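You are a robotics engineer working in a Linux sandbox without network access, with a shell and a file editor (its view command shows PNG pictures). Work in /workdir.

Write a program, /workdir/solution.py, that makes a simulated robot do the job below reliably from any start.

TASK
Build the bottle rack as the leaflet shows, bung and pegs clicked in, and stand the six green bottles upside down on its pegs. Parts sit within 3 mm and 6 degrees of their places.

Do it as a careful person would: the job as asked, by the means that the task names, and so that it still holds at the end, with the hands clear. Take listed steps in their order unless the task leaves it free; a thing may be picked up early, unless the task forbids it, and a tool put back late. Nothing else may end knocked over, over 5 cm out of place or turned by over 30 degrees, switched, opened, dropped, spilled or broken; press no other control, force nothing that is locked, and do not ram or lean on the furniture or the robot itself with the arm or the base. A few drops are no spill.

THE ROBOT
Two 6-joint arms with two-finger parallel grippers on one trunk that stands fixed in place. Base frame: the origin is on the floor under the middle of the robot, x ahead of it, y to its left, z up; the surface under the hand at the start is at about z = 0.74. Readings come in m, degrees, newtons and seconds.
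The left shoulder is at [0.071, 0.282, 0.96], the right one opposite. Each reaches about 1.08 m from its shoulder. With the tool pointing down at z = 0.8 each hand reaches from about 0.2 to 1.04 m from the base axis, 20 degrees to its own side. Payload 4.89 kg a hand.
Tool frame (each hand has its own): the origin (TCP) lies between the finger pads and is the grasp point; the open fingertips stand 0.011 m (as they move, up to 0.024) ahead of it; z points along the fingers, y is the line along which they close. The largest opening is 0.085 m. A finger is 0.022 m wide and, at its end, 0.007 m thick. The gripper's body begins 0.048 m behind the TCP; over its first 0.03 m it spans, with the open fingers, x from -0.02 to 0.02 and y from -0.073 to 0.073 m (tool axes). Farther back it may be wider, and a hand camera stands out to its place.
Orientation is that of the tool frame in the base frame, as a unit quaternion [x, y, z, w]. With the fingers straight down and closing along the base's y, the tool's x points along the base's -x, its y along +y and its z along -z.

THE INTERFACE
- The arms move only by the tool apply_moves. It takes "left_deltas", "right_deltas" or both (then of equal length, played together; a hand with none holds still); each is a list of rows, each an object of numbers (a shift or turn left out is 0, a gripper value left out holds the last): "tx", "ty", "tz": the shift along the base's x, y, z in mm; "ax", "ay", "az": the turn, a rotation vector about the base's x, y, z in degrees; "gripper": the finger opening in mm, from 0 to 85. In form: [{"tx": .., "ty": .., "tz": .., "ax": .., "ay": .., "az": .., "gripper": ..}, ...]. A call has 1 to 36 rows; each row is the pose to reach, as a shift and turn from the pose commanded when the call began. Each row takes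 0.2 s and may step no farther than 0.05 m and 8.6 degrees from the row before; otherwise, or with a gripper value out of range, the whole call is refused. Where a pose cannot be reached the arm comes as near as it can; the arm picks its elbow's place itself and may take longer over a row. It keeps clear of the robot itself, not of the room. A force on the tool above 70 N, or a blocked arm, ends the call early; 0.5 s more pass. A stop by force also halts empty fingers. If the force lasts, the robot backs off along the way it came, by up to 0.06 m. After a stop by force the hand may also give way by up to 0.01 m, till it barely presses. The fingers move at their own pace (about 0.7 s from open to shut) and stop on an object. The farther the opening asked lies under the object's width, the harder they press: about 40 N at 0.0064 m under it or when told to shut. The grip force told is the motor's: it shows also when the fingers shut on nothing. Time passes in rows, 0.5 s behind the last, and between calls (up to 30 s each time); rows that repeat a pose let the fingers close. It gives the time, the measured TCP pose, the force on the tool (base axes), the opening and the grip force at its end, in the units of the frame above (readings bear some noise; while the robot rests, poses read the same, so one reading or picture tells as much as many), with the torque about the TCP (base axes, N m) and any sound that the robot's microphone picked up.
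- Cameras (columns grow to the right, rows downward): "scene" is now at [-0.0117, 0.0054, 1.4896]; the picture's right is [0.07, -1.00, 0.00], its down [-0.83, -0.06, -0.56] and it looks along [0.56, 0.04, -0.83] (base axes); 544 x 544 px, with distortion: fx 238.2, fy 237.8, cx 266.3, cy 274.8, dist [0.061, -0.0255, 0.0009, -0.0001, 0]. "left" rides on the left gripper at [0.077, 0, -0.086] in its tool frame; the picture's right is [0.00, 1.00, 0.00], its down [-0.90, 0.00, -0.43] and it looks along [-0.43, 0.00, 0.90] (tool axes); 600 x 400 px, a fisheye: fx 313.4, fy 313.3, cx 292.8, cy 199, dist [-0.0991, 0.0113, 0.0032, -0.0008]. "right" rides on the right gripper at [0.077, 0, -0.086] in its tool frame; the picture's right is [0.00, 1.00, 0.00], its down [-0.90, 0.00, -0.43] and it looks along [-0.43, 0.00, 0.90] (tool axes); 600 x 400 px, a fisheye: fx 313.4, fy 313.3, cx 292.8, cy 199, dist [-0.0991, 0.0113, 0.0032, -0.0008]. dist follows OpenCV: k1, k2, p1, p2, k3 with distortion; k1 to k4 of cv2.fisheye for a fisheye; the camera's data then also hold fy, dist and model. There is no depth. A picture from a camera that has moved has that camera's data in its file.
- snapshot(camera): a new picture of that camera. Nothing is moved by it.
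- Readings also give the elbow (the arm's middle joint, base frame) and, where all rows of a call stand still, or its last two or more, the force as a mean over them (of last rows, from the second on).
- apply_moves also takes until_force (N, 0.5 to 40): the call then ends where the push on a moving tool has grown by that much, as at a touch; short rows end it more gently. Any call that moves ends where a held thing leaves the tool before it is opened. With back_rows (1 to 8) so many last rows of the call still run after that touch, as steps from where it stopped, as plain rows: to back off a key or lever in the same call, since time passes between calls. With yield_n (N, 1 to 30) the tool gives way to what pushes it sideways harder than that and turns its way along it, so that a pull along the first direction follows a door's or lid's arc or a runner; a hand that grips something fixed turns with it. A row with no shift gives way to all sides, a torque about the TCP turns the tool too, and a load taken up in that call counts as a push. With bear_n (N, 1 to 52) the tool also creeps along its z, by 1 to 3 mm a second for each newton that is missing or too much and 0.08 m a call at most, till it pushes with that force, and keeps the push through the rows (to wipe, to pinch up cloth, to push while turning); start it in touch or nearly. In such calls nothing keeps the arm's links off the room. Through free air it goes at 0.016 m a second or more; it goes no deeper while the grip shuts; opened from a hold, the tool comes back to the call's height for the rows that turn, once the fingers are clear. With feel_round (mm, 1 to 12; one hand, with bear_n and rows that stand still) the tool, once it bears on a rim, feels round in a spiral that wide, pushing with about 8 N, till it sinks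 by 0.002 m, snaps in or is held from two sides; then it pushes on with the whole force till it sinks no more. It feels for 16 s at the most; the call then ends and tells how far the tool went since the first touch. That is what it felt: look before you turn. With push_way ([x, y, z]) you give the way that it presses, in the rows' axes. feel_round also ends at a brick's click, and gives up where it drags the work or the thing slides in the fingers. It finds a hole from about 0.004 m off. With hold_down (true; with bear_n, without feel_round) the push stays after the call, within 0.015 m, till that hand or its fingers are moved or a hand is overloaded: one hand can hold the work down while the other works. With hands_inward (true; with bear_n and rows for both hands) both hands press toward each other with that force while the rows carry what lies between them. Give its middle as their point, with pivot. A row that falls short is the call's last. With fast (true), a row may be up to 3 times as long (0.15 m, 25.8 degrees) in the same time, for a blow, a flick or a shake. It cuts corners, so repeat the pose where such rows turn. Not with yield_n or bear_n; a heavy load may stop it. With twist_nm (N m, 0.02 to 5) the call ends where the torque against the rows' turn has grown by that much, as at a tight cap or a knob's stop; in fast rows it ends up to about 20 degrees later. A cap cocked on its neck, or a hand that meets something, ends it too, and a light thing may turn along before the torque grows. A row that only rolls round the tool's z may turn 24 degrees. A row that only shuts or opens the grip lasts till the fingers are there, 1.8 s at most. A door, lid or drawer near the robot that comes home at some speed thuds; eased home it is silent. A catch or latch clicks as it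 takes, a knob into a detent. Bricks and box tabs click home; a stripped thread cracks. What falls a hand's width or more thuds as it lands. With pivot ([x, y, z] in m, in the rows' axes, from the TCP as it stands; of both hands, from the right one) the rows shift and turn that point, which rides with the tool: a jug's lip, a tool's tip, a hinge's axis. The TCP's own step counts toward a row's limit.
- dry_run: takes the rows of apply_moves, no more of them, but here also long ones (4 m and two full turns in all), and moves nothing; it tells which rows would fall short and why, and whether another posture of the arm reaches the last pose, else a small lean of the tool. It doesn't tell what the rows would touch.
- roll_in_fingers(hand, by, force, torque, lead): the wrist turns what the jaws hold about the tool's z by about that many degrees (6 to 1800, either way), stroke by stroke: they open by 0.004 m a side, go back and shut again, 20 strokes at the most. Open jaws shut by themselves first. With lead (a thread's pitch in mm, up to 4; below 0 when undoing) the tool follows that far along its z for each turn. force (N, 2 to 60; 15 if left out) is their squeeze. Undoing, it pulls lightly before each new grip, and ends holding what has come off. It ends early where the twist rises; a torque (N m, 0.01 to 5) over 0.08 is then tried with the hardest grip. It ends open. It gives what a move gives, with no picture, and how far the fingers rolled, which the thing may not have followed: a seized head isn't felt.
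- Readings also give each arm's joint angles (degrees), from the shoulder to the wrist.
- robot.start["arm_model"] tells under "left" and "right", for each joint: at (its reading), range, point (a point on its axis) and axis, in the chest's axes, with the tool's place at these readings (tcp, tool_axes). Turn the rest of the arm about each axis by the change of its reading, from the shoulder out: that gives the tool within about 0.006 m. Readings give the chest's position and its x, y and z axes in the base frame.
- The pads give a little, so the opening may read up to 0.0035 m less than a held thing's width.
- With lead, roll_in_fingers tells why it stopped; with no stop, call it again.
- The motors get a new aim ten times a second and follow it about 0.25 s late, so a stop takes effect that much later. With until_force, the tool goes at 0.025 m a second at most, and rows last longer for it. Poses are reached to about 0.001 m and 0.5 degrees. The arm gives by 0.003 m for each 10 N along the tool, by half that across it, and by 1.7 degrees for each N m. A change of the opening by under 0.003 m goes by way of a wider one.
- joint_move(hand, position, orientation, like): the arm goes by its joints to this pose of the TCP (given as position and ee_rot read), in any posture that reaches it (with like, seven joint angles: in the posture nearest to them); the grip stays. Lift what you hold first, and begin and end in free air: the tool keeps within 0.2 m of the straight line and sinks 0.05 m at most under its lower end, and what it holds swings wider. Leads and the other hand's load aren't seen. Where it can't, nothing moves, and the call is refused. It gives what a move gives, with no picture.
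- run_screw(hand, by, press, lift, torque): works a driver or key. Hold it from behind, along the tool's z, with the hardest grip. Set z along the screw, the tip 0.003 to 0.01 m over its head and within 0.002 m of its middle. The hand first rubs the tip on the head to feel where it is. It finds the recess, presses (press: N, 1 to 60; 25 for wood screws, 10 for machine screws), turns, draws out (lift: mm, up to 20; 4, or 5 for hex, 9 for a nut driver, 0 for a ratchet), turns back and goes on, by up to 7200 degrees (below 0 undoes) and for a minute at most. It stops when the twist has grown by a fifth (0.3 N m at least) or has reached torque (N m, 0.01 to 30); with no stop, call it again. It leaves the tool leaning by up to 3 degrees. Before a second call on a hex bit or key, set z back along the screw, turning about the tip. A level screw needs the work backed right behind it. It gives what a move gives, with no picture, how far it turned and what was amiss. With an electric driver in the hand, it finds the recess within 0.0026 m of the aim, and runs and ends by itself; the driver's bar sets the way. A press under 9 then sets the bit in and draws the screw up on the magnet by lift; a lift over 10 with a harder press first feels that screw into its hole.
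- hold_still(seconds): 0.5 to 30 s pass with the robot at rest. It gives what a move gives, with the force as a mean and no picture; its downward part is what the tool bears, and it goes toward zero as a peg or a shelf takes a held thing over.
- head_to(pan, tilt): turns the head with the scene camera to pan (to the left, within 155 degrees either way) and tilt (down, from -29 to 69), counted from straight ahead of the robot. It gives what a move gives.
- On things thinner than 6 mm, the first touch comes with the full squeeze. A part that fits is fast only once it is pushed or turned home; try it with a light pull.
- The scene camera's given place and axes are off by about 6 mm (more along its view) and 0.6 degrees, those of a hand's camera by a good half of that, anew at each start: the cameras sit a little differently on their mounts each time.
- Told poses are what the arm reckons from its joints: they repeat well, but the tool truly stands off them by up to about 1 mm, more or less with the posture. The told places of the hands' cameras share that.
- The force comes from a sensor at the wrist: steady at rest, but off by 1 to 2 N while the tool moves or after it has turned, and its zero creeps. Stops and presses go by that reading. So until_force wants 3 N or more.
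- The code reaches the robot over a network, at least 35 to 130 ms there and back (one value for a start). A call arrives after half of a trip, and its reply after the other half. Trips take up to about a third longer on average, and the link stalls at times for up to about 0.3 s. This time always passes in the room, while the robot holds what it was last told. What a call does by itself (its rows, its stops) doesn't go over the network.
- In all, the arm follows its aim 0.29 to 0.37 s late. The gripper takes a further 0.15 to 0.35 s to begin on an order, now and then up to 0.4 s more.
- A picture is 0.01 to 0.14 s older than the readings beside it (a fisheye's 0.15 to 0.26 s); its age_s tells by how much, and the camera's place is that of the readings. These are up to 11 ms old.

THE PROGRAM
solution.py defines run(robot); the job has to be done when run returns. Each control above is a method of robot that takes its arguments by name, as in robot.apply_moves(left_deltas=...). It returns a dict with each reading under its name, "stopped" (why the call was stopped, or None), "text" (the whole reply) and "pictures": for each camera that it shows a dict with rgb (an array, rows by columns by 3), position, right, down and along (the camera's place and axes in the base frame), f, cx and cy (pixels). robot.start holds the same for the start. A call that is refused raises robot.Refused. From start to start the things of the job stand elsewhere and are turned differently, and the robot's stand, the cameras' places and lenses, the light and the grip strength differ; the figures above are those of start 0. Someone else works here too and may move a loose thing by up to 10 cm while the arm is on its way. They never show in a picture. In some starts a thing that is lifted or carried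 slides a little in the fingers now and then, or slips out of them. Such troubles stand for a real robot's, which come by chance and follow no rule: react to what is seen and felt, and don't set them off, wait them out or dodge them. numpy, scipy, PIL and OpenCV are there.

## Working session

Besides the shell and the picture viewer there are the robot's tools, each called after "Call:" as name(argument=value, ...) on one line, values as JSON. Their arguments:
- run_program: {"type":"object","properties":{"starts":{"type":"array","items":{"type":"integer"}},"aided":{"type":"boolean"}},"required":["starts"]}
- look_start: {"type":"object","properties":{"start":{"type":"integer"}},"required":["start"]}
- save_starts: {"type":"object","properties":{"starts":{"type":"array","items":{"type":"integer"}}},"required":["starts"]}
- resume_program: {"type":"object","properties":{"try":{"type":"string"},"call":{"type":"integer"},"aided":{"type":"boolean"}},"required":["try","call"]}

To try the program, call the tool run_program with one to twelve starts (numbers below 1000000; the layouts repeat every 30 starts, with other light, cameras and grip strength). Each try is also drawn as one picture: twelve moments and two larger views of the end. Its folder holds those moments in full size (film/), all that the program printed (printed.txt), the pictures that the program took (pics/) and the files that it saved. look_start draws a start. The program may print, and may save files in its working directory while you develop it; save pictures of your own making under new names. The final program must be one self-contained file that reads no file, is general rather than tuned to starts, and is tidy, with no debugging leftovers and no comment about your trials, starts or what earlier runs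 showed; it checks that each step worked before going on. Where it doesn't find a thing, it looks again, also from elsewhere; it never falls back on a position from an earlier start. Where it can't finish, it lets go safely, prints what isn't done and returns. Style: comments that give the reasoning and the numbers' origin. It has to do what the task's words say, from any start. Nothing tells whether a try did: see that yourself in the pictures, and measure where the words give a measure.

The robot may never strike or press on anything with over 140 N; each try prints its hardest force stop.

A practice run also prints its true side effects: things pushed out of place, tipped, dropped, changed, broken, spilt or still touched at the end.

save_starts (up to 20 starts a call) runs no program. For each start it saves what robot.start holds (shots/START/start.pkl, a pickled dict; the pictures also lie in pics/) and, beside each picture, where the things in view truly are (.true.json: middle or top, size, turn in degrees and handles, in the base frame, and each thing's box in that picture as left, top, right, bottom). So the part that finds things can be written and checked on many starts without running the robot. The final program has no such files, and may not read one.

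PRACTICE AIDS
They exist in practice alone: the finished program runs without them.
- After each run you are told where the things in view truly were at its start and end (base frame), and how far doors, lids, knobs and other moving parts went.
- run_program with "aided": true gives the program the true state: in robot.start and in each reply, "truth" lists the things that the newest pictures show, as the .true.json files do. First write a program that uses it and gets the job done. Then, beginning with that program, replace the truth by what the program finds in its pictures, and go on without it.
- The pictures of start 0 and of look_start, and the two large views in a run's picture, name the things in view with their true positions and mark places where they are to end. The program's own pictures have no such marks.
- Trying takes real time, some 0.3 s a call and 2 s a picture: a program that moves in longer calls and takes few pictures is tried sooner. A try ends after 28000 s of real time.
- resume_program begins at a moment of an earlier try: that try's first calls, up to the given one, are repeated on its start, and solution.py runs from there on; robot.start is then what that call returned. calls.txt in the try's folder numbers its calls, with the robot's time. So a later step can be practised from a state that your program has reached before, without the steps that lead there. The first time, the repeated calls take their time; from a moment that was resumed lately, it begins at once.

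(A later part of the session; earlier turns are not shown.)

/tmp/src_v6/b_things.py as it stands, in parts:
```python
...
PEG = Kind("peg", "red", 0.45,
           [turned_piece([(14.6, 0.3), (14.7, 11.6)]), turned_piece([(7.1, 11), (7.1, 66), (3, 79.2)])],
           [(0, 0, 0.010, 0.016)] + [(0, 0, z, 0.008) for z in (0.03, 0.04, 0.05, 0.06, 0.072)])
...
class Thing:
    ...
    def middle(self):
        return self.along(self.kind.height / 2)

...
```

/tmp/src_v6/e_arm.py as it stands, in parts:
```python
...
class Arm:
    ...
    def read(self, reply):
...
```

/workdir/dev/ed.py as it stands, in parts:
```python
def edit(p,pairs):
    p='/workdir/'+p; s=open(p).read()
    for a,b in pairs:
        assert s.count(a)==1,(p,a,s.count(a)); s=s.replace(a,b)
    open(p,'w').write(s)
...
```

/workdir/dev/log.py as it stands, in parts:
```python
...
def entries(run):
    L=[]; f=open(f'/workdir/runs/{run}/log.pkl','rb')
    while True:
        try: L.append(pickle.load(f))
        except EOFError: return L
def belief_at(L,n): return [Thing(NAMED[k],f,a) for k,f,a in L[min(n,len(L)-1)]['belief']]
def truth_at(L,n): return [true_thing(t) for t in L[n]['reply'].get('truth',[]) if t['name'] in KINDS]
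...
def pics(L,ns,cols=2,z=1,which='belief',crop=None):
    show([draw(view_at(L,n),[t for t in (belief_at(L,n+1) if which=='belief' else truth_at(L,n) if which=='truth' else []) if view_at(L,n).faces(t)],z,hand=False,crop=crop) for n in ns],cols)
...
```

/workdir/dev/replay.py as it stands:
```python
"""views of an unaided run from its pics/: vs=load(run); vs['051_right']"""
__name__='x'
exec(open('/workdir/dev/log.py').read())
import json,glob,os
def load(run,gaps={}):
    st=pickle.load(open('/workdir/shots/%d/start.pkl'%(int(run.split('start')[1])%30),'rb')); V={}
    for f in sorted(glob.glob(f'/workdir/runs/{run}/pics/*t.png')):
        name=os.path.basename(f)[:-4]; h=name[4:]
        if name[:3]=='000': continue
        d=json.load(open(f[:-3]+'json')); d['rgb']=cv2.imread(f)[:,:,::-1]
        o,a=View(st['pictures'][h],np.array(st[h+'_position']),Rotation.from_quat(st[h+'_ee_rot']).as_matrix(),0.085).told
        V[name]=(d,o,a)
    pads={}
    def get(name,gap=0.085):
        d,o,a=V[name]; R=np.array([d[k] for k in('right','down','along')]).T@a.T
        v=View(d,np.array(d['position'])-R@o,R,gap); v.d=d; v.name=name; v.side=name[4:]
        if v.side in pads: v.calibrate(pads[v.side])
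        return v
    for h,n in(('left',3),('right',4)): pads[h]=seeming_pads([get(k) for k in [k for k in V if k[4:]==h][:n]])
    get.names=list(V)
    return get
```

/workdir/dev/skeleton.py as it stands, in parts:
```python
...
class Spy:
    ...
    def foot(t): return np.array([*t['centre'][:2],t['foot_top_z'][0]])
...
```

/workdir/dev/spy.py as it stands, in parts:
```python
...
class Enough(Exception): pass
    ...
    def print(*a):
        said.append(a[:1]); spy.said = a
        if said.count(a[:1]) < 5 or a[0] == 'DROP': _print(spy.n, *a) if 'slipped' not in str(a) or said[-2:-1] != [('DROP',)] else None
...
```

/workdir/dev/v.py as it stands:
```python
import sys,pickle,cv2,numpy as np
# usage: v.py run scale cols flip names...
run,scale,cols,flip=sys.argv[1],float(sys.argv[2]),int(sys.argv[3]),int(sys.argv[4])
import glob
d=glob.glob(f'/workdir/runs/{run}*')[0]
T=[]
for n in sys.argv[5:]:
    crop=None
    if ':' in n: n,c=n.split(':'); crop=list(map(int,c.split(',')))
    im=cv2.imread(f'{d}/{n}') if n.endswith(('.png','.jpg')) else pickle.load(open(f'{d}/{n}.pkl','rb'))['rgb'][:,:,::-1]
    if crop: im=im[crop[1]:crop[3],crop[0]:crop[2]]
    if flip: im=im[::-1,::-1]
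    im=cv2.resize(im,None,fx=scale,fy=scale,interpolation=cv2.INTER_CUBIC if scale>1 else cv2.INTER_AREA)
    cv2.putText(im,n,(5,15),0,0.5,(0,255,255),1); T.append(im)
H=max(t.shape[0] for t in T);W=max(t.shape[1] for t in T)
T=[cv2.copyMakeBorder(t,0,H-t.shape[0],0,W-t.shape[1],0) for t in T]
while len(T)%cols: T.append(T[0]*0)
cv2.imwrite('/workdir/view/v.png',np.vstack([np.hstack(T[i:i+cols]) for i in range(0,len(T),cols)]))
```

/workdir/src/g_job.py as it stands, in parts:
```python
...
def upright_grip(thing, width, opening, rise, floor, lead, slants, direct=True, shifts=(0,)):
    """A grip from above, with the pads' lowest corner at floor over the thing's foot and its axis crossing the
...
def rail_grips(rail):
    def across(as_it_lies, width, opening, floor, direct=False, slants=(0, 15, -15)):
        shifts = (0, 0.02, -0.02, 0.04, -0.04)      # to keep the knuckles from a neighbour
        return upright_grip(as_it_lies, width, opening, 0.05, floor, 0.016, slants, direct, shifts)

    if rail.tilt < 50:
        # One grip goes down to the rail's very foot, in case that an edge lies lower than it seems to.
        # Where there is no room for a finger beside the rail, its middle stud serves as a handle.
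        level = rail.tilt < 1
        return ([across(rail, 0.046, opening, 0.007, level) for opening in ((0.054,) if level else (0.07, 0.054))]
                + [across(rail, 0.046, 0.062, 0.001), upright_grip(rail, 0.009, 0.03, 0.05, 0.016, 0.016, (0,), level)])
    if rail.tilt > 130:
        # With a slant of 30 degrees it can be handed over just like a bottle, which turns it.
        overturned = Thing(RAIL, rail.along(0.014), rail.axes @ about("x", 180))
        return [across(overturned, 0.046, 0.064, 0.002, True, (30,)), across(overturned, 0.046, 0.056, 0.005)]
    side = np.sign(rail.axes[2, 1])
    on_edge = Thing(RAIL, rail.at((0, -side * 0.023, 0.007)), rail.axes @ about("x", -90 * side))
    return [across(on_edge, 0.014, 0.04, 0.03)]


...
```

```bash
cd /workdir && python dev/log.py 039_start81 100 128 | cut -c1-200; python dev/log.py 039_start81 146 152 | cut -c1-200;  python dev/log.py 039_start83 122 136 | cut -c1-200; cat > /tmp/t17.py <<'E'
exec(open('/workdir/dev/replay.py').read())
L=entries('039_start81')
for n in (127,133,139,145):
    B=belief_at(L,n+1); h=B[L[n]['loads']['right']]; T=truth_at(L,n); t=min((t for t in T if t.kind is PEG),key=lambda t:np.linalg.norm(t.middle-h.middle))
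    print(n,t.t,h.middle.round(4),h.foot.round(4),round(h.tilt,1))
pics(L,[127,133,139,145],cols=2)
E
python /tmp/t17.py; ls view | head
```

```text
100 fetch/examine/look_round/travel r 509 -45 835 101 -0 0 g85 F[-1 -2  0]
101 fetch/examine/look_round/look
102 fetch/take/approach/travel r 516 -36 837 2 -43 0 g30 F[2 2 2]
103 fetch/take/approach/look
104 fetch/take/lower r 514 -36 786 3 -43 0 g30 F[0 0 0]
105 fetch/take/grip/fingers r 514 -36 786 3 -43 0 g15 F[0 0 0]
106 fetch/take/comes_free/lift r 515 -36 806 3 -43 0 g15 F[0 0 0]
107 fetch/take/lift r 515 -36 836 3 -43 0 g15 F[ 0 -1 -1]
108 set_down/approach/travel r 515 -275 834 10 25 -1 g15 F[-1 -1 -1]
109 set_down/approach/look
110 set_down/lower r 515 -275 798 10 25 -0 g15 F[0 0 1] STOP stopped in row 10 (right hand): the forc
111 set_down/lower r 515 -275 798 10 24 -0 g15 F[0 0 0] STOP stopped in row 2 (right hand): the force
112 set_down/release/fingers r 515 -275 799 10 24 -0 g27 F[1 0 0]
113 set_down/lift r 514 -275 858 10 24 -0 g27 F[ 1  0 -1]
114 fetch/examine/look_round/travel r 518 -267 834 -42 0 -0 g85 F[2 2 1]
115 fetch/examine/look_round/look
116 fetch/examine/look_round/travel r 518 -276 834 17 -0 0 g85 F[1 0 0]
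117 fetch/examine/look_round/look
118 fetch/examine/look_round/travel r 524 -283 835 78 0 0 g85 F[-2 -2 -1]
119 fetch/examine/look_round/look
120 fetch/take/approach/travel r 529 -273 869 10 25 0 g40 F[0 0 0]
121 fetch/take/approach/look
122 fetch/take/lower r 528 -272 804 10 25 0 g40 F[0 0 0]
123 fetch/take/grip/fingers r 528 -272 804 10 25 0 g15 F[0 0 0]
124 fetch/take/comes_free/lift r 527 -273 824 10 25 0 g15 F[ 0  1 -1]
125 fetch/take/lift r 526 -273 869 10 25 0 g15 F[0 0 0]
126 click_in/approach/travel r 645 122 869 23 25 -0 g15 F[ 0 -1 -1]
127 click_in/approach/look
128 click_in/move_exactly r 645 122 831 23 24 -0 g15 F[-1  0  0]
146 click_in/move_exactly r 649 32 844 23 27 0 g15 F[0 0 0]
147 click_in/move_exactly r 649 31 845 23 27 0 g15 F[ 0  0 -1]
148 click_in/press r 650 31 831 23 27 -0 g15 F[ 1 -2 15]
149 click_in/press/comes_free/lift r 649 32 853 23 26 0 g15 F[-1 -1 -1]
150 click_in/approach/travel r 655 -60 874 13 26 0 g15 F[-1  0  0]
151 click_in/approach/look
152 click_in/move_exactly r 656 -61 844 13 26 0 g15 F[0 0 0]
122 click_in/move_exactly r 576 66 833 58 22 0 g15 F[-2  4 -1]
123 click_in/press r 577 66 818 58 22 0 g15 F[-5  2 14]
124 click_in/press/comes_free/lift r 577 66 841 58 21 1 g15 F[-2  4 -2]
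125 click_in/approach/travel r 572 -28 863 17 21 0 g15 F[-1  2 -1]
126 click_in/approach/look
127 click_in/move_exactly r 573 -26 831 17 22 0 g15 F[-1  1 -1]
128 click_in/move_exactly r 572 -27 832 17 22 0 g15 F[-1  2  0]
129 click_in/press r 572 -27 818 17 23 -0 g15 F[-3  0 14] HEARD snap
130 click_in/let_go_in/release/fingers r 572 -27 812 17 22 0 g35 F[-1  1  0]
131 click_in/let_go_in/lift r 572 -27 862 17 22 0 g35 F[-1  1  0]
132 fetch/take/approach/travel r 487 -509 865 -10 25 -0 g40 F[ 0 -1  0]
133 fetch/take/approach/look
134 fetch/take/lower r 486 -511 800 -10 25 -0 g40 F[0 0 0]
135 fetch/take/grip/fingers r 486 -511 800 -10 25 0 g15 F[0 0 0]
136 fetch/take/comes_free/lift r 486 -511 820 -10 25 0 g15 F[0 0 0]
127 {'name': 'bottle peg', 'centre': [0.644, 0.122, 0.849], 'size': [0.03, 0.03, 0.08], 'yaw': 124.0, 'tilt': 0, 'foot_top_z': [0.808, 0.889]} [0.65 0.12 0.85] [0.65 0.12 0.81] 0.5
133 {'name': 'bottle peg', 'centre': [0.648, 0.03, 0.84], 'size': [0.03, 0.03, 0.08], 'yaw': 123.0, 'tilt': 1, 'foot_top_z': [0.8, 0.88]} [0.65 0.03 0.84] [0.65 0.03 0.8 ] 0.5
139 {'name': 'bottle peg', 'centre': [0.648, 0.031, 0.827], 'size': [0.03, 0.03, 0.08], 'yaw': 124.0, 'tilt': 1, 'foot_top_z': [0.787, 0.867]} [0.65 0.03 0.83] [0.65 0.03 0.79] 1.6
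145 {'name': 'bottle peg', 'centre': [0.648, 0.031, 0.84], 'size': [0.03, 0.03, 0.08], 'yaw': 125.0, 'tilt': 1, 'foot_top_z': [0.8, 0.88]} [0.65 0.03 0.84] [0.65 0.03 0.8 ] 1.1
layouts.png
scenes0.png
scenes1.png
v.png
```

```bash
cd /workdir && python - <<'E'
import sys; sys.path.insert(0,'dev')
from ed import *
edit('src/g_job.py',[("upright_grip(rail, 0.009, 0.03, 0.05, 0.016, 0.016, (0,), level)","upright_grip(rail, 0.009, 0.03, 0.05, 0.015, 0.016, (0,), level)")])
E
sh dev/build.sh; awk 'length>120' solution.py; python -m pyflakes solution.py 2>&1 | head; cat dev/mk.sh; sh dev/mk.sh 2>&1 | tail -45 | cut -c1-150
```

```text
built
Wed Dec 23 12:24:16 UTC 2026
python3.13: No module named pyflakes
cd /workdir; (OMP_NUM_THREADS=1 timeout 560 python dev/mock.py "starts=range(0,30,2)" "$@" > /tmp/m0.txt 2>&1 & OMP_NUM_THREADS=1 timeout 560 python dev/mock.py "starts=range(1,30,2)" "$@" > /tmp/m1.txt 2>&1; wait); cat /tmp/m0.txt /tmp/m1.txt > /tmp/m2.txt
echo OK $(grep -c "OK  bad 0" /tmp/m2.txt); awk '/ bad /{p=($0!~/OK  bad 0/);k=0} p&&k++<12' /tmp/m2.txt | cut -c1-130 | grep -v "slipped out\|Not done" | head -70
OK 28
3 0 OK  bad 1 time 611 calls 310 pics 60 cpu 13 minroom 0.0176 rail 29
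      280 BAD posture left [ 0.45  0.35  0.9  -0.   30.   -0.  ] 0.638 False
21 0 OK  bad 1 time 626 calls 315 pics 61 cpu 14 minroom 0.0176 rail 29
      285 BAD posture left [ 0.45  0.43  0.9  20.   30.   -0.  ] 0.637 False
```

```bash
cd /workdir && python -c "
import pickle; s=pickle.load(open('shots/3/start.pkl','rb')); print(s['arm_model']['left']['range'])"; rm -rf /tmp/src_v7; cp -r src /tmp/src_v7; grep -c "dev only" solution.py; tail -8 solution.py
```

```text
[[-170.0, 170.0], [-95.0, 112.0], [0.0, 0.0], [2.0, 164.0], [-66.0, 273.0], [-170.0, 170.0], [-175.0, 175.0]]
0


def run(robot):
    job = Job(robot)
    try:
        job.build()
    finally:
        job.finish()
```

Call:
run_program(starts=[142,143,144,145,146,147,148,149,150,151,152,153])

```text
start 142: the program ran to its end; ended at 825 s after 369 calls; force stops 0; side effects: none; picture: runs/040_start142/film.png
truly, at the start (base frame, m): drip pan middle [0.754, -0.032, 0.749], turned -82.0 degrees; peg rail middle [0.735, -0.248, 0.755], turned 0.0 degrees; peg rail middle [0.735, -0.324, 0.755], turned 0.0 degrees; stubby beer bottle middle [0.777, 0.308, 0.819], turned -84.0 degrees; stubby beer bottle middle [0.575, 0.088, 0.815], turned -10.0 degrees; stubby beer bottle middle [0.598, 0.388, 0.819], turned 156.0 degrees; stubby beer bottle middle [0.608, 0.238, 0.819], turned -159.0 degrees; stubby beer bottle middle [0.822, 0.396, 0.819], turned -142.0 degrees; stubby beer bottle middle [0.693, 0.327, 0.819], turned -14.0 degrees; drain bung middle [0.671, -0.566, 0.752], turned 98.0 degrees; bottle peg middle [0.581, -0.171, 0.78], turned -6.0 degrees; bottle peg middle [0.944, -0.405, 0.78], turned -38.0 degrees; bottle peg middle [0.676, -0.409, 0.784], turned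 136.0 degrees; bottle peg middle [0.75, -0.426, 0.784], turned 106.0 degrees; bottle peg middle [0.625, -0.53, 0.78], turned 93.0 degrees; bottle peg middle [0.534, -0.435, 0.78], turned 137.0 degrees
truly, at the end (base frame, m): drip pan middle [0.754, -0.03, 0.749], turned -82.0 degrees; peg rail middle [0.805, -0.023, 0.755], turned 98.0 degrees; peg rail middle [0.702, -0.037, 0.755], turned 98.0 degrees; stubby beer bottle middle [0.817, -0.114, 0.846], turned -60.0 degrees; stubby beer bottle middle [0.792, 0.068, 0.846], turned -175.0 degrees; stubby beer bottle middle [0.714, -0.129, 0.846], turned 52.0 degrees; stubby beer bottle middle [0.804, -0.023, 0.846], turned 2.0 degrees; stubby beer bottle middle [0.702, -0.037, 0.846], turned -7.0 degrees; stubby beer bottle middle [0.689, 0.055, 0.846], turned -148.0 degrees; drain bung middle [0.76, -0.076, 0.757], turned 123.0 degrees; bottle peg middle [0.805, -0.023, 0.798], turned -20.0 degrees; bottle peg middle [0.793, 0.068, 0.798], turned 160.0 degrees; bottle peg middle [0.715, -0.128, 0.798], turned 113.0 degrees; bottle peg middle [0.702, -0.037, 0.798], turned 121.0 degrees; bottle peg middle [0.69, 0.054, 0.798], turned 162.0 degrees
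Setback: the left hand's load slipped out.
The rack is built and holds the six bottles.

start 143: the program ran to its end; ended at 1502 s after 647 calls; force stops 0; side effects: none; picture: runs/040_start143/film.png
truly, at the start (base frame, m): drip pan middle [0.622, -0.033, 0.749], turned -93.0 degrees; peg rail middle [0.585, -0.248, 0.755], turned 0.0 degrees; peg rail middle [0.585, -0.324, 0.755], turned 0.0 degrees; stubby beer bottle middle [0.543, 0.204, 0.819], turned -168.0 degrees; stubby beer bottle middle [0.456, 0.002, 0.815], turned 139.0 degrees; stubby beer bottle middle [0.585, 0.327, 0.819], turned -3.0 degrees; stubby beer bottle middle [0.456, 0.109, 0.815], turned -27.0 degrees; stubby beer bottle middle [0.715, 0.387, 0.819], turned 47.0 degrees; stubby beer bottle middle [0.671, 0.29, 0.819], turned 29.0 degrees; drain bung middle [0.638, -0.509, 0.752], turned 108.0 degrees; bottle peg middle [0.535, -0.575, 0.78], turned 163.0 degrees; bottle peg middle [0.392, -0.255, 0.78], turned -157.0 degrees; bottle peg middle [0.464, -0.074, 0.78], turned 143.0 degrees; bottle peg middle [0.668, -0.451, 0.784], turned -65.0 degrees; bottle peg middle [0.861, -0.391, 0.78], turned 56.0 degrees; bottle peg middle [0.485, -0.512, 0.78], turned -88.0 degrees
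truly, at the end (base frame, m): drip pan middle [0.622, -0.034, 0.749], turned -93.0 degrees; peg rail middle [0.692, -0.038, 0.768], turned 86.0 degrees; peg rail middle [0.571, -0.032, 0.755], turned 87.0 degrees; stubby beer bottle middle [0.52, -0.283, 0.819], turned 75.0 degrees; stubby beer bottle middle [0.645, -0.282, 0.819], turned -141.0 degrees; stubby beer bottle middle [0.585, 0.327, 0.819], turned -3.0 degrees; stubby beer bottle middle [0.79, -0.042, 0.769], turned -91.0 degrees; stubby beer bottle middle [0.715, 0.387, 0.819], turned 47.0 degrees; stubby beer bottle middle [0.671, 0.29, 0.819], turned 29.0 degrees; drain bung middle [0.62, -0.08, 0.757], turned 96.0 degrees; bottle peg middle [0.566, -0.124, 0.798], turned -169.0 degrees; bottle peg middle [0.739, -0.041, 0.772], turned -96.0 degrees; bottle peg middle [0.645, -0.282, 0.867], turned 148.0 degrees; bottle peg middle [0.728, -0.132, 0.77], turned -91.0 degrees; bottle peg middle [0.571, -0.032, 0.798], turned 74.0 degrees; bottle peg middle [0.575, 0.06, 0.798], turned -21.0 degrees
Setback: a bottle has not landed on the foot of its peg.
Setback: a bottle has not landed on the foot of its peg.
Setback: a bottle has not landed on the foot of its peg.
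Setback: a bottle has not landed on the foot of its peg.
Setback: a bottle has not landed on the foot of its peg.
Setback: a bottle has not landed on the foot of its peg.
Setback: a bottle has not landed on the foot of its peg.
Setback: a bottle has not landed on the foot of its peg.
Setback: a bottle has not landed on the foot of its peg.
Setback: a bottle has not landed on the foot of its peg.
Setback: a bottle has not landed on the foot of its peg.
Setback: a bottle has not landed on the foot of its peg.
Setback: a bottle has not stayed on its peg.
Setback: something is in the way of the left hand.
Setback: something is in the way of the left hand.
Setback: something is in the way of the left hand.
Setback: something is in the way of the left hand.
Setback: something is in the way of the left hand.
Setback: something is in the way of the left hand.
Setback: a peg is not where it was seen.
Not done: the first row of pegs (0 of 3 in place), the first row of bottles (0 of 3 in place), the second row of bottles (0 of 3 in place).

start 144: the program ran to its end; ended at 852 s after 404 calls; force stops 0; side effects: none; picture: runs/040_start144/film.png
truly, at the start (base frame, m): drip pan middle [0.669, -0.038, 0.749], turned -99.0 degrees; peg rail middle [0.639, -0.286, 0.755], turned 1.0 degrees; peg rail middle [0.64, -0.362, 0.755], turned 1.0 degrees; stubby beer bottle middle [0.602, 0.343, 0.819], turned 12.0 degrees; stubby beer bottle middle [0.475, 0.047, 0.815], turned -111.0 degrees; stubby beer bottle middle [0.667, 0.201, 0.819], turned -149.0 degrees; stubby beer bottle middle [0.495, 0.377, 0.819], turned 26.0 degrees; stubby beer bottle middle [0.714, 0.329, 0.819], turned -39.0 degrees; stubby beer bottle middle [0.495, 0.199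, 0.819], turned -14.0 degrees; drain bung middle [0.919, -0.385, 0.752], turned -100.0 degrees; bottle peg middle [0.716, -0.419, 0.784], turned -40.0 degrees; bottle peg middle [0.525, -0.596, 0.78], turned 164.0 degrees; bottle peg middle [0.492, -0.177, 0.78], turned -13.0 degrees; bottle peg middle [0.932, -0.487, 0.78], turned 15.0 degrees; bottle peg middle [0.446, -0.521, 0.78], turned -71.0 degrees; bottle peg middle [0.774, -0.551, 0.78], turned 145.0 degrees
truly, at the end (base frame, m): drip pan middle [0.67, -0.037, 0.749], turned -99.0 degrees; peg rail middle [0.721, -0.045, 0.755], turned 81.0 degrees; peg rail middle [0.619, -0.029, 0.755], turned 81.0 degrees; stubby beer bottle middle [0.618, -0.028, 0.846], turned -171.0 degrees; stubby beer bottle middle [0.735, 0.047, 0.846], turned -68.0 degrees; stubby beer bottle middle [0.72, -0.044, 0.846], turned -21.0 degrees; stubby beer bottle middle [0.604, -0.119, 0.846], turned 177.0 degrees; stubby beer bottle middle [0.632, 0.063, 0.846], turned -117.0 degrees; stubby beer bottle middle [0.706, -0.135, 0.846], turned -155.0 degrees; drain bung middle [0.663, -0.083, 0.757], turned -59.0 degrees; bottle peg middle [0.707, -0.135, 0.798], turned -28.0 degrees; bottle peg middle [0.619, -0.029, 0.798], turned -164.0 degrees; bottle peg middle [0.735, 0.046, 0.798], turned -2.0 degrees; bottle peg middle [0.605, -0.12, 0.798], turned 17.0 degrees; bottle peg middle [0.721, -0.045, 0.798], turned -69.0 degrees; bottle peg middle [0.632, 0.062, 0.798], turned -175.0 degrees
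Setback: a bung is not where it was seen.
The rack is built and holds the six bottles.

start 145: the program ran to its end; ended at 776 s after 337 calls; force stops 0; side effects: none; picture: runs/040_start145/film.png
truly, at the start (base frame, m): drip pan middle [0.701, 0.043, 0.749], turned -96.0 degrees; peg rail middle [0.684, -0.195, 0.755], turned 4.0 degrees; peg rail middle [0.66, -0.266, 0.755], turned 2.0 degrees; stubby beer bottle middle [0.53, 0.161, 0.815], turned -28.0 degrees; stubby beer bottle middle [0.703, 0.309, 0.819], turned 79.0 degrees; stubby beer bottle middle [0.665, 0.444, 0.819], turned -14.0 degrees; stubby beer bottle middle [0.526, 0.069, 0.815], turned 64.0 degrees; stubby beer bottle middle [0.792, 0.434, 0.819], turned -65.0 degrees; stubby beer bottle middle [0.804, 0.331, 0.819], turned 57.0 degrees; drain bung middle [0.753, -0.485, 0.752], turned 56.0 degrees; bottle peg middle [0.942, -0.234, 0.78], turned -165.0 degrees; bottle peg middle [0.716, -0.379, 0.784], turned 149.0 degrees; bottle peg middle [0.684, -0.495, 0.78], turned 93.0 degrees; bottle peg middle [0.554, -0.507, 0.78], turned 42.0 degrees; bottle peg middle [0.872, -0.408, 0.78], turned 157.0 degrees; bottle peg middle [0.888, -0.342, 0.78], turned -131.0 degrees
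truly, at the end (base frame, m): drip pan middle [0.701, 0.044, 0.749], turned -95.0 degrees; peg rail middle [0.752, 0.039, 0.755], turned 85.0 degrees; peg rail middle [0.649, 0.048, 0.755], turned 85.0 degrees; stubby beer bottle middle [0.751, 0.039, 0.846], turned -139.0 degrees; stubby beer bottle middle [0.743, -0.052, 0.846], turned 127.0 degrees; stubby beer bottle middle [0.641, -0.044, 0.846], turned -141.0 degrees; stubby beer bottle middle [0.759, 0.131, 0.846], turned 110.0 degrees; stubby beer bottle middle [0.649, 0.047, 0.846], turned -89.0 degrees; stubby beer bottle middle [0.657, 0.139, 0.846], turned 152.0 degrees; drain bung middle [0.696, -0.002, 0.757], turned 70.0 degrees; bottle peg middle [0.744, -0.052, 0.798], turned -160.0 degrees; bottle peg middle [0.752, 0.039, 0.798], turned 163.0 degrees; bottle peg middle [0.657, 0.14, 0.798], turned 159.0 degrees; bottle peg middle [0.641, -0.043, 0.798], turned 67.0 degrees; bottle peg middle [0.649, 0.048, 0.798], turned 170.0 degrees; bottle peg middle [0.761, 0.131, 0.798], turned -76.0 degrees
The rack is built and holds the six bottles.

start 146: the program ran to its end; ended at 765 s after 353 calls; force stops 0; side effects: none; picture: runs/040_start146/film.png
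truly, at the start (base frame, m): drip pan middle [0.728, -0.035, 0.749], turned -87.0 degrees; peg rail middle [0.735, -0.298, 0.755], turned 0.0 degrees; peg rail middle [0.735, -0.374, 0.755], turned 0.0 degrees; stubby beer bottle middle [0.627, 0.258, 0.819], turned 120.0 degrees; stubby beer bottle middle [0.553, -0.084, 0.815], turned -139.0 degrees; stubby beer bottle middle [0.638, 0.357, 0.819], turned -143.0 degrees; stubby beer bottle middle [0.746, 0.253, 0.819], turned -172.0 degrees; stubby beer bottle middle [0.749, 0.372, 0.819], turned 61.0 degrees; stubby beer bottle middle [0.871, 0.242, 0.819], turned -173.0 degrees; drain bung middle [0.935, -0.552, 0.752], turned -130.0 degrees; bottle peg middle [0.547, -0.48, 0.78], turned 20.0 degrees; bottle peg middle [0.722, -0.579, 0.78], turned -166.0 degrees; bottle peg middle [0.548, -0.336, 0.78], turned -7.0 degrees; bottle peg middle [0.612, -0.441, 0.784], turned 42.0 degrees; bottle peg middle [0.975, -0.379, 0.78], turned -62.0 degrees; bottle peg middle [0.576, -0.206, 0.78], turned 119.0 degrees
truly, at the end (base frame, m): drip pan middle [0.729, -0.034, 0.749], turned -87.0 degrees; peg rail middle [0.78, -0.031, 0.755], turned 93.0 degrees; peg rail middle [0.676, -0.037, 0.755], turned 93.0 degrees; stubby beer bottle middle [0.785, -0.123, 0.846], turned 83.0 degrees; stubby beer bottle middle [0.774, 0.06, 0.846], turned -48.0 degrees; stubby beer bottle middle [0.675, -0.037, 0.846], turned -4.0 degrees; stubby beer bottle middle [0.779, -0.031, 0.846], turned 16.0 degrees; stubby beer bottle middle [0.681, -0.129, 0.846], turned 152.0 degrees; stubby beer bottle middle [0.67, 0.054, 0.846], turned 7.0 degrees; drain bung middle [0.731, -0.08, 0.757], turned -115.0 degrees; bottle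 peg middle [0.682, -0.129, 0.798], turned 33.0 degrees; bottle peg middle [0.676, -0.037, 0.798], turned -173.0 degrees; bottle peg middle [0.671, 0.055, 0.798], turned 16.0 degrees; bottle peg middle [0.786, -0.123, 0.798], turned 55.0 degrees; bottle peg middle [0.78, -0.031, 0.798], turned -69.0 degrees; bottle peg middle [0.775, 0.061, 0.798], turned 122.0 degrees
The rack is built and holds the six bottles.

start 147: the program ran to its end; ended at 766 s after 363 calls; force stops 0; side effects: none; picture: runs/040_start147/film.png
truly, at the start (base frame, m): drip pan middle [0.754, -0.018, 0.749], turned -76.0 degrees; peg rail middle [0.735, -0.248, 0.755], turned 0.0 degrees; peg rail middle [0.735, -0.324, 0.755], turned 0.0 degrees; stubby beer bottle middle [0.615, 0.404, 0.819], turned -151.0 degrees; stubby beer bottle middle [0.574, 0.118, 0.815], turned 179.0 degrees; stubby beer bottle middle [0.725, 0.402, 0.819], turned -72.0 degrees; stubby beer bottle middle [0.607, 0.255, 0.819], turned 131.0 degrees; stubby beer bottle middle [0.839, 0.346, 0.819], turned 148.0 degrees; stubby beer bottle middle [0.768, 0.251, 0.819], turned -151.0 degrees; drain bung middle [0.815, -0.498, 0.752], turned 81.0 degrees; bottle peg middle [0.556, -0.188, 0.78], turned -95.0 degrees; bottle peg middle [0.806, -0.433, 0.784], turned 130.0 degrees; bottle peg middle [0.965, -0.401, 0.78], turned -80.0 degrees; bottle peg middle [0.729, -0.451, 0.784], turned 160.0 degrees; bottle peg middle [0.675, -0.511, 0.78], turned -114.0 degrees; bottle peg middle [0.793, -0.545, 0.78], turned -76.0 degrees
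truly, at the end (base frame, m): drip pan middle [0.755, -0.018, 0.749], turned -76.0 degrees; peg rail middle [0.805, -0.006, 0.755], turned 104.0 degrees; peg rail middle [0.705, -0.031, 0.755], turned 104.0 degrees; stubby beer bottle middle [0.726, -0.12, 0.846], turned 16.0 degrees; stubby beer bottle middle [0.782, 0.083, 0.846], turned -4.0 degrees; stubby beer bottle middle [0.704, -0.032, 0.846], turned -64.0 degrees; stubby beer bottle middle [0.827, -0.096, 0.846], turned 83.0 degrees; stubby beer bottle middle [0.682, 0.057, 0.846], turned 46.0 degrees; stubby beer bottle middle [0.804, -0.006, 0.846], turned 5.0 degrees; bottle peg middle [0.828, -0.095, 0.798], turned -91.0 degrees; bottle peg middle [0.806, -0.006, 0.798], turned 144.0 degrees; bottle peg middle [0.783, 0.083, 0.798], turned -66.0 degrees; bottle peg middle [0.727, -0.121, 0.798], turned 175.0 degrees; bottle peg middle [0.705, -0.031, 0.798], turned -100.0 degrees; bottle peg middle [0.682, 0.058, 0.798], turned -62.0 degrees
The rack is built and holds the six bottles.

start 148: the program ran to its end; ended at 733 s after 324 calls; force stops 0; side effects: none; picture: runs/040_start148/film.png
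truly, at the start (base frame, m): drip pan middle [0.623, 0.071, 0.749], turned -91.0 degrees; peg rail middle [0.585, -0.148, 0.755], turned 0.0 degrees; peg rail middle [0.585, -0.224, 0.755], turned 0.0 degrees; stubby beer bottle middle [0.59, 0.388, 0.819], turned -96.0 degrees; stubby beer bottle middle [0.502, 0.384, 0.819], turned -67.0 degrees; stubby beer bottle middle [0.565, 0.492, 0.819], turned 127.0 degrees; stubby beer bottle middle [0.455, 0.123, 0.815], turned 52.0 degrees; stubby beer bottle middle [0.693, 0.428, 0.819], turned -158.0 degrees; stubby beer bottle middle [0.65, 0.289, 0.819], turned -39.0 degrees; drain bung middle [0.798, -0.22, 0.752], turned -74.0 degrees; bottle peg middle [0.402, -0.255, 0.78], turned 74.0 degrees; bottle peg middle [0.542, -0.336, 0.784], turned 69.0 degrees; bottle peg middle [0.44, 0.017, 0.78], turned -40.0 degrees; bottle peg middle [0.723, -0.351, 0.784], turned -161.0 degrees; bottle peg middle [0.562, -0.426, 0.78], turned 36.0 degrees; bottle peg middle [0.794, -0.341, 0.78], turned 167.0 degrees
truly, at the end (base frame, m): drip pan middle [0.623, 0.071, 0.749], turned -90.0 degrees; peg rail middle [0.675, 0.071, 0.755], turned 90.0 degrees; peg rail middle [0.571, 0.071, 0.755], turned 89.0 degrees; stubby beer bottle middle [0.674, -0.02, 0.846], turned -54.0 degrees; stubby beer bottle middle [0.572, 0.163, 0.846], turned -93.0 degrees; stubby beer bottle middle [0.57, -0.022, 0.846], turned 82.0 degrees; stubby beer bottle middle [0.675, 0.163, 0.846], turned 126.0 degrees; stubby beer bottle middle [0.57, 0.071, 0.846], turned 8.0 degrees; stubby beer bottle middle [0.674, 0.071, 0.846], turned -122.0 degrees; drain bung middle [0.623, 0.025, 0.757], turned -64.0 degrees; bottle peg middle [0.675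, -0.021, 0.798], turned 114.0 degrees; bottle peg middle [0.675, 0.071, 0.798], turned 89.0 degrees; bottle peg middle [0.676, 0.163, 0.798], turned -41.0 degrees; bottle peg middle [0.571, -0.021, 0.798], turned -143.0 degrees; bottle peg middle [0.571, 0.071, 0.798], turned 55.0 degrees; bottle peg middle [0.572, 0.163, 0.798], turned -144.0 degrees
The rack is built and holds the six bottles.

start 149: the program ran to its end; ended at 803 s after 355 calls; force stops 0; side effects: none; picture: runs/040_start149/film.png
truly, at the start (base frame, m): drip pan middle [0.615, 0.109, 0.749], turned -87.0 degrees; peg rail middle [0.589, -0.142, 0.755], turned 1.0 degrees; peg rail middle [0.59, -0.218, 0.755], turned 1.0 degrees; stubby beer bottle middle [0.465, 0.474, 0.819], turned -93.0 degrees; stubby beer bottle middle [0.48, 0.357, 0.819], turned -87.0 degrees; stubby beer bottle middle [0.547, 0.447, 0.819], turned -132.0 degrees; stubby beer bottle middle [0.554, 0.359, 0.819], turned -93.0 degrees; stubby beer bottle middle [0.681, 0.455, 0.819], turned 160.0 degrees; stubby beer bottle middle [0.626, 0.336, 0.819], turned 2.0 degrees; drain bung middle [0.51, -0.412, 0.752], turned 66.0 degrees; bottle peg middle [0.543, -0.317, 0.784], turned -82.0 degrees; bottle peg middle [0.616, -0.345, 0.784], turned -123.0 degrees; bottle peg middle [0.423, -0.417, 0.78], turned 8.0 degrees; bottle peg middle [0.435, -0.046, 0.78], turned 169.0 degrees; bottle peg middle [0.709, -0.339, 0.784], turned 7.0 degrees; bottle peg middle [0.806, -0.201, 0.78], turned -83.0 degrees
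truly, at the end (base frame, m): drip pan middle [0.615, 0.109, 0.749], turned -86.0 degrees; peg rail middle [0.667, 0.112, 0.755], turned 94.0 degrees; peg rail middle [0.563, 0.106, 0.755], turned 94.0 degrees; stubby beer bottle middle [0.57, 0.015, 0.846], turned -53.0 degrees; stubby beer bottle middle [0.671, 0.019, 0.846], turned -60.0 degrees; stubby beer bottle middle [0.558, 0.198, 0.846], turned -23.0 degrees; stubby beer bottle middle [0.666, 0.111, 0.846], turned -53.0 degrees; stubby beer bottle middle [0.562, 0.106, 0.846], turned 52.0 degrees; stubby beer bottle middle [0.659, 0.203, 0.846], turned -158.0 degrees; drain bung middle [0.618, 0.063, 0.757], turned 90.0 degrees; bottle peg middle [0.569, 0.014, 0.798], turned -71.0 degrees; bottle peg middle [0.667, 0.112, 0.798], turned -100.0 degrees; bottle peg middle [0.558, 0.198, 0.798], turned -18.0 degrees; bottle peg middle [0.673, 0.02, 0.798], turned 162.0 degrees; bottle peg middle [0.563, 0.106, 0.798], turned 30.0 degrees; bottle peg middle [0.661, 0.204, 0.798], turned -69.0 degrees
The rack is built and holds the six bottles.

start 150: the program ran to its end; ended at 722 s after 327 calls; force stops 0; side effects: none; picture: runs/040_start150/film.png
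truly, at the start (base frame, m): drip pan middle [0.735, 0.105, 0.749], turned -87.0 degrees; peg rail middle [0.735, -0.148, 0.755], turned 0.0 degrees; peg rail middle [0.735, -0.224, 0.755], turned 0.0 degrees; stubby beer bottle middle [0.628, 0.515, 0.819], turned -136.0 degrees; stubby beer bottle middle [0.69, 0.388, 0.819], turned 70.0 degrees; stubby beer bottle middle [0.729, 0.473, 0.819], turned 88.0 degrees; stubby beer bottle middle [0.564, 0.149, 0.815], turned 95.0 degrees; stubby beer bottle middle [0.609, 0.412, 0.819], turned -87.0 degrees; stubby beer bottle middle [0.818, 0.357, 0.819], turned 39.0 degrees; drain bung middle [0.657, -0.31, 0.756], turned 167.0 degrees; bottle peg middle [1.011, -0.22, 0.78], turned 38.0 degrees; bottle peg middle [0.707, -0.418, 0.78], turned 144.0 degrees; bottle peg middle [0.75, -0.278, 0.784], turned -164.0 degrees; bottle peg middle [0.812, -0.302, 0.784], turned 178.0 degrees; bottle peg middle [0.903, -0.03, 0.78], turned 91.0 degrees; bottle peg middle [1.007, -0.316, 0.78], turned -93.0 degrees
truly, at the end (base frame, m): drip pan middle [0.737, 0.106, 0.749], turned -87.0 degrees; peg rail middle [0.788, 0.109, 0.755], turned 93.0 degrees; peg rail middle [0.684, 0.104, 0.755], turned 93.0 degrees; stubby beer bottle middle [0.688, 0.012, 0.846], turned -11.0 degrees; stubby beer bottle middle [0.792, 0.017, 0.846], turned 142.0 degrees; stubby beer bottle middle [0.683, 0.104, 0.846], turned 125.0 degrees; stubby beer bottle middle [0.783, 0.201, 0.846], turned 98.0 degrees; stubby beer bottle middle [0.679, 0.196, 0.846], turned -71.0 degrees; stubby beer bottle middle [0.787, 0.109, 0.846], turned 173.0 degrees; drain bung middle [0.739, 0.061, 0.757], turned 170.0 degrees; bottle peg middle [0.689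, 0.012, 0.798], turned 41.0 degrees; bottle peg middle [0.684, 0.104, 0.798], turned 168.0 degrees; bottle peg middle [0.784, 0.201, 0.798], turned -150.0 degrees; bottle peg middle [0.793, 0.017, 0.798], turned -169.0 degrees; bottle peg middle [0.788, 0.109, 0.798], turned 94.0 degrees; bottle peg middle [0.68, 0.196, 0.798], turned -41.0 degrees
The rack is built and holds the six bottles.

start 151: the program ran to its end; ended at 784 s after 372 calls; force stops 0; side effects: none; picture: runs/040_start151/film.png
truly, at the start (base frame, m): drip pan middle [0.627, -0.07, 0.749], turned -170.0 degrees; peg rail middle [0.635, -0.248, 0.755], turned 0.0 degrees; peg rail middle [0.635, -0.324, 0.755], turned 0.0 degrees; stubby beer bottle middle [0.714, 0.109, 0.815], turned 177.0 degrees; stubby beer bottle middle [0.514, 0.296, 0.819], turned -52.0 degrees; stubby beer bottle middle [0.751, 0.234, 0.819], turned 161.0 degrees; stubby beer bottle middle [0.618, 0.321, 0.819], turned 24.0 degrees; stubby beer bottle middle [0.708, 0.403, 0.819], turned -104.0 degrees; stubby beer bottle middle [0.533, 0.395, 0.819], turned 55.0 degrees; drain bung middle [0.76, -0.376, 0.756], turned -177.0 degrees; bottle peg middle [0.591, -0.566, 0.78], turned 161.0 degrees; bottle peg middle [0.515, -0.509, 0.78], turned 91.0 degrees; bottle peg middle [0.555, -0.435, 0.784], turned -80.0 degrees; bottle peg middle [0.676, -0.561, 0.78], turned 150.0 degrees; bottle peg middle [0.444, -0.381, 0.78], turned 87.0 degrees; bottle peg middle [0.891, -0.404, 0.78], turned 36.0 degrees
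truly, at the end (base frame, m): drip pan middle [0.626, -0.07, 0.749], turned -170.0 degrees; peg rail middle [0.635, -0.122, 0.755], turned 10.0 degrees; peg rail middle [0.617, -0.019, 0.755], turned 10.0 degrees; stubby beer bottle middle [0.725, -0.105, 0.846], turned 0.0 degrees; stubby beer bottle middle [0.544, -0.138, 0.846], turned -127.0 degrees; stubby beer bottle middle [0.635, -0.121, 0.846], turned 27.0 degrees; stubby beer bottle middle [0.707, -0.002, 0.846], turned 145.0 degrees; stubby beer bottle middle [0.526, -0.035, 0.846], turned -76.0 degrees; stubby beer bottle middle [0.616, -0.018, 0.846], turned 126.0 degrees; drain bung middle [0.581, -0.079, 0.757], turned -157.0 degrees; bottle peg middle [0.527, -0.035, 0.798], turned -170.0 degrees; bottle peg middle [0.726, -0.105, 0.798], turned -60.0 degrees; bottle peg middle [0.545, -0.138, 0.798], turned -177.0 degrees; bottle peg middle [0.635, -0.121, 0.798], turned 128.0 degrees; bottle peg middle [0.708, -0.003, 0.798], turned 55.0 degrees
Setback: the left hand's load slipped out.
The rack is built and holds the six bottles.

start 152: the program ran to its end; ended at 813 s after 366 calls; force stops 0; side effects: none; picture: runs/040_start152/film.png
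truly, at the start (base frame, m): drip pan middle [0.705, 0.125, 0.749], turned -90.0 degrees; peg rail middle [0.685, -0.098, 0.755], turned 0.0 degrees; peg rail middle [0.685, -0.174, 0.755], turned 0.0 degrees; stubby beer bottle middle [0.547, 0.5, 0.819], turned -165.0 degrees; stubby beer bottle middle [0.602, 0.386, 0.819], turned -116.0 degrees; stubby beer bottle middle [0.686, 0.516, 0.819], turned -131.0 degrees; stubby beer bottle middle [0.533, 0.161, 0.815], turned 101.0 degrees; stubby beer bottle middle [0.795, 0.551, 0.819], turned 100.0 degrees; stubby beer bottle middle [0.789, 0.371, 0.819], turned -51.0 degrees; drain bung middle [0.834, -0.045, 0.752], turned -88.0 degrees; bottle peg middle [0.652, -0.346, 0.78], turned -75.0 degrees; bottle peg middle [0.615, -0.245, 0.784], turned -75.0 degrees; bottle peg middle [0.967, -0.141, 0.78], turned -166.0 degrees; bottle peg middle [0.892, -0.308, 0.78], turned -83.0 degrees; bottle peg middle [0.757, -0.236, 0.784], turned 98.0 degrees; bottle peg middle [0.912, -0.149, 0.78], turned 61.0 degrees
truly, at the end (base frame, m): drip pan middle [0.705, 0.123, 0.749], turned -90.0 degrees; peg rail middle [0.757, 0.122, 0.755], turned 90.0 degrees; peg rail middle [0.653, 0.123, 0.755], turned 90.0 degrees; stubby beer bottle middle [0.653, 0.123, 0.846], turned 15.0 degrees; stubby beer bottle middle [0.755, 0.029, 0.846], turned -35.0 degrees; stubby beer bottle middle [0.653, 0.214, 0.846], turned -25.0 degrees; stubby beer bottle middle [0.757, 0.213, 0.846], turned 90.0 degrees; stubby beer bottle middle [0.653, 0.03, 0.846], turned 125.0 degrees; stubby beer bottle middle [0.756, 0.121, 0.846], turned -100.0 degrees; drain bung middle [0.705, 0.077, 0.757], turned -90.0 degrees; bottle peg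 middle [0.653, 0.031, 0.798], turned -55.0 degrees; bottle peg middle [0.653, 0.123, 0.798], turned -65.0 degrees; bottle peg middle [0.654, 0.215, 0.798], turned 174.0 degrees; bottle peg middle [0.756, 0.03, 0.798], turned -63.0 degrees; bottle peg middle [0.757, 0.122, 0.798], turned 103.0 degrees; bottle peg middle [0.757, 0.214, 0.798], turned 71.0 degrees
Setback: a bung is not where it was seen.
The rack is built and holds the six bottles.

start 153: the program ran to its end; ended at 789 s after 362 calls; force stops 0; side effects: none; picture: runs/040_start153/film.png
truly, at the start (base frame, m): drip pan middle [0.628, -0.084, 0.749], turned -94.0 degrees; peg rail middle [0.585, -0.298, 0.755], turned 0.0 degrees; peg rail middle [0.585, -0.374, 0.755], turned 0.0 degrees; stubby beer bottle middle [0.443, 0.076, 0.815], turned 25.0 degrees; stubby beer bottle middle [0.47, 0.242, 0.819], turned -106.0 degrees; stubby beer bottle middle [0.54, 0.351, 0.819], turned -167.0 degrees; stubby beer bottle middle [0.414, -0.063, 0.815], turned -88.0 degrees; stubby beer bottle middle [0.45, 0.351, 0.819], turned -63.0 degrees; stubby beer bottle middle [0.621, 0.203, 0.819], turned -108.0 degrees; drain bung middle [0.806, -0.318, 0.752], turned -41.0 degrees; bottle peg middle [0.473, -0.568, 0.78], turned -180.0 degrees; bottle peg middle [0.434, -0.165, 0.78], turned 49.0 degrees; bottle peg middle [0.549, -0.494, 0.784], turned 21.0 degrees; bottle peg middle [0.637, -0.56, 0.78], turned 137.0 degrees; bottle peg middle [0.819, -0.433, 0.78], turned -149.0 degrees; bottle peg middle [0.908, -0.415, 0.78], turned 11.0 degrees
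truly, at the end (base frame, m): drip pan middle [0.629, -0.085, 0.749], turned -94.0 degrees; peg rail middle [0.681, -0.089, 0.755], turned 86.0 degrees; peg rail middle [0.577, -0.081, 0.755], turned 86.0 degrees; stubby beer bottle middle [0.68, -0.089, 0.846], turned 161.0 degrees; stubby beer bottle middle [0.583, 0.01, 0.846], turned -67.0 degrees; stubby beer bottle middle [0.577, -0.08, 0.846], turned 13.0 degrees; stubby beer bottle middle [0.686, 0.003, 0.846], turned -106.0 degrees; stubby beer bottle middle [0.57, -0.173, 0.846], turned -110.0 degrees; stubby beer bottle middle [0.674, -0.181, 0.846], turned -55.0 degrees; drain bung middle [0.626, -0.131, 0.757], turned -24.0 degrees; bottle peg middle [0.571, -0.173, 0.798], turned -153.0 degrees; bottle peg middle [0.681, -0.089, 0.798], turned 44.0 degrees; bottle peg middle [0.687, 0.003, 0.798], turned 37.0 degrees; bottle peg middle [0.675, -0.181, 0.798], turned 163.0 degrees; bottle peg middle [0.577, -0.081, 0.798], turned -153.0 degrees; bottle peg middle [0.583, 0.01, 0.798], turned 27.0 degrees
The rack is built and holds the six bottles.
```

View /workdir/runs/040_start143/film.png

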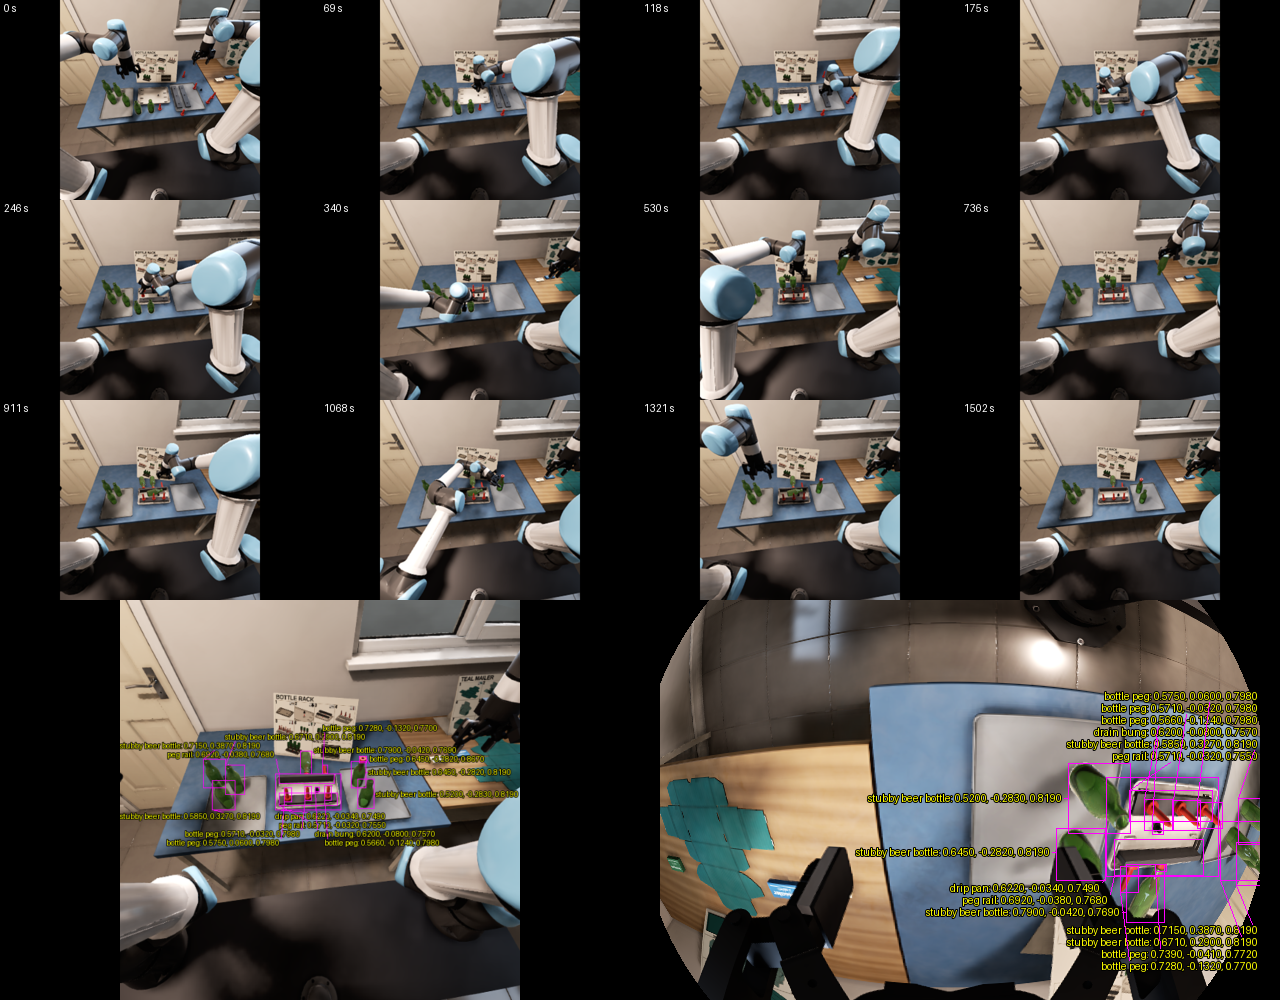

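```bash
cd /workdir; ls runs/040_start143 runs/040_start143/pics | grep -v json | tr '\n' ' ' | cut -c1-1500; echo; sed -n 60,215p runs/040_start143/calls.txt | cut -c1-160 | head -20
```

```text
runs/040_start143: calls.txt film film.png pics printed.txt solution.py  runs/040_start143/pics: 000_left.png 000_right.png 000_scene.png 002_left.png 005_left.png 007_left.png 010_right.png 012_right.png 015_right.png 017_right.png 020_right.png 028_right.png 036_right.png 044_right.png 052_right.png 054_right.png 057_right.png 059_right.png 067_right.png 076_right.png 079_right.png 081_right.png 083_right.png 091_right.png 099_right.png 106_right.png 115_right.png 122_right.png 129_right.png 136_right.png 142_right.png 151_right.png 157_right.png 164_right.png 171_right.png 179_left.png 189_right.png 200_right.png 207_right.png 211_left.png 221_right.png 230_right.png 238_right.png 241_left.png 251_right.png 260_right.png 270_left.png 273_left.png 275_left.png 278_right.png 288_left.png 290_left.png 292_left.png 295_right.png 304_left.png 306_left.png 308_left.png 311_right.png 321_left.png 323_left.png 325_left.png 328_right.png 338_left.png 340_left.png 342_left.png 345_right.png 353_left.png 356_left.png 358_left.png 361_right.png 370_left.png 372_left.png 374_left.png 378_right.png 387_left.png 389_left.png 391_left.png 394_right.png 403_left.png 405_left.png 407_left.png 410_right.png 419_left.png 421_left.png 423_left.png 426_right.png 434_left.png 436_left.png 438_left.png 442_right.png 451_left.png 453_left.png 455_left.png 458_right.png 465_right.png 469_right.png 471_right.png 473_right.png 476_left.png 478_left.png 480_left.png 483_right.png 485_right.png 487_rig

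60 142.8 s snapshot
61 145.6 s apply_moves
62 145.7 s snapshot
63 148.6 s apply_moves
64 148.7 s snapshot
65 152.7 s apply_moves
66 152.8 s snapshot
67 156.6 s apply_moves
68 158.2 s apply_moves
69 160.0 s apply_moves
70 161.6 s apply_moves
71 165.2 s apply_moves
72 165.3 s snapshot
73 167.2 s apply_moves
74 168.7 s apply_moves
75 172.1 s apply_moves
76 174.8 s apply_moves
77 176.7 s apply_moves
78 180.9 s apply_moves
79 181.0 s snapshot
```

```bash
cd /workdir && python dev/v.py 040_start143 1 2 0 pics/221_right.png pics/251_right.png pics/230_right.png pics/260_right.png pics/278_right.png pics/273_left.png
```

```text
(no output)
```

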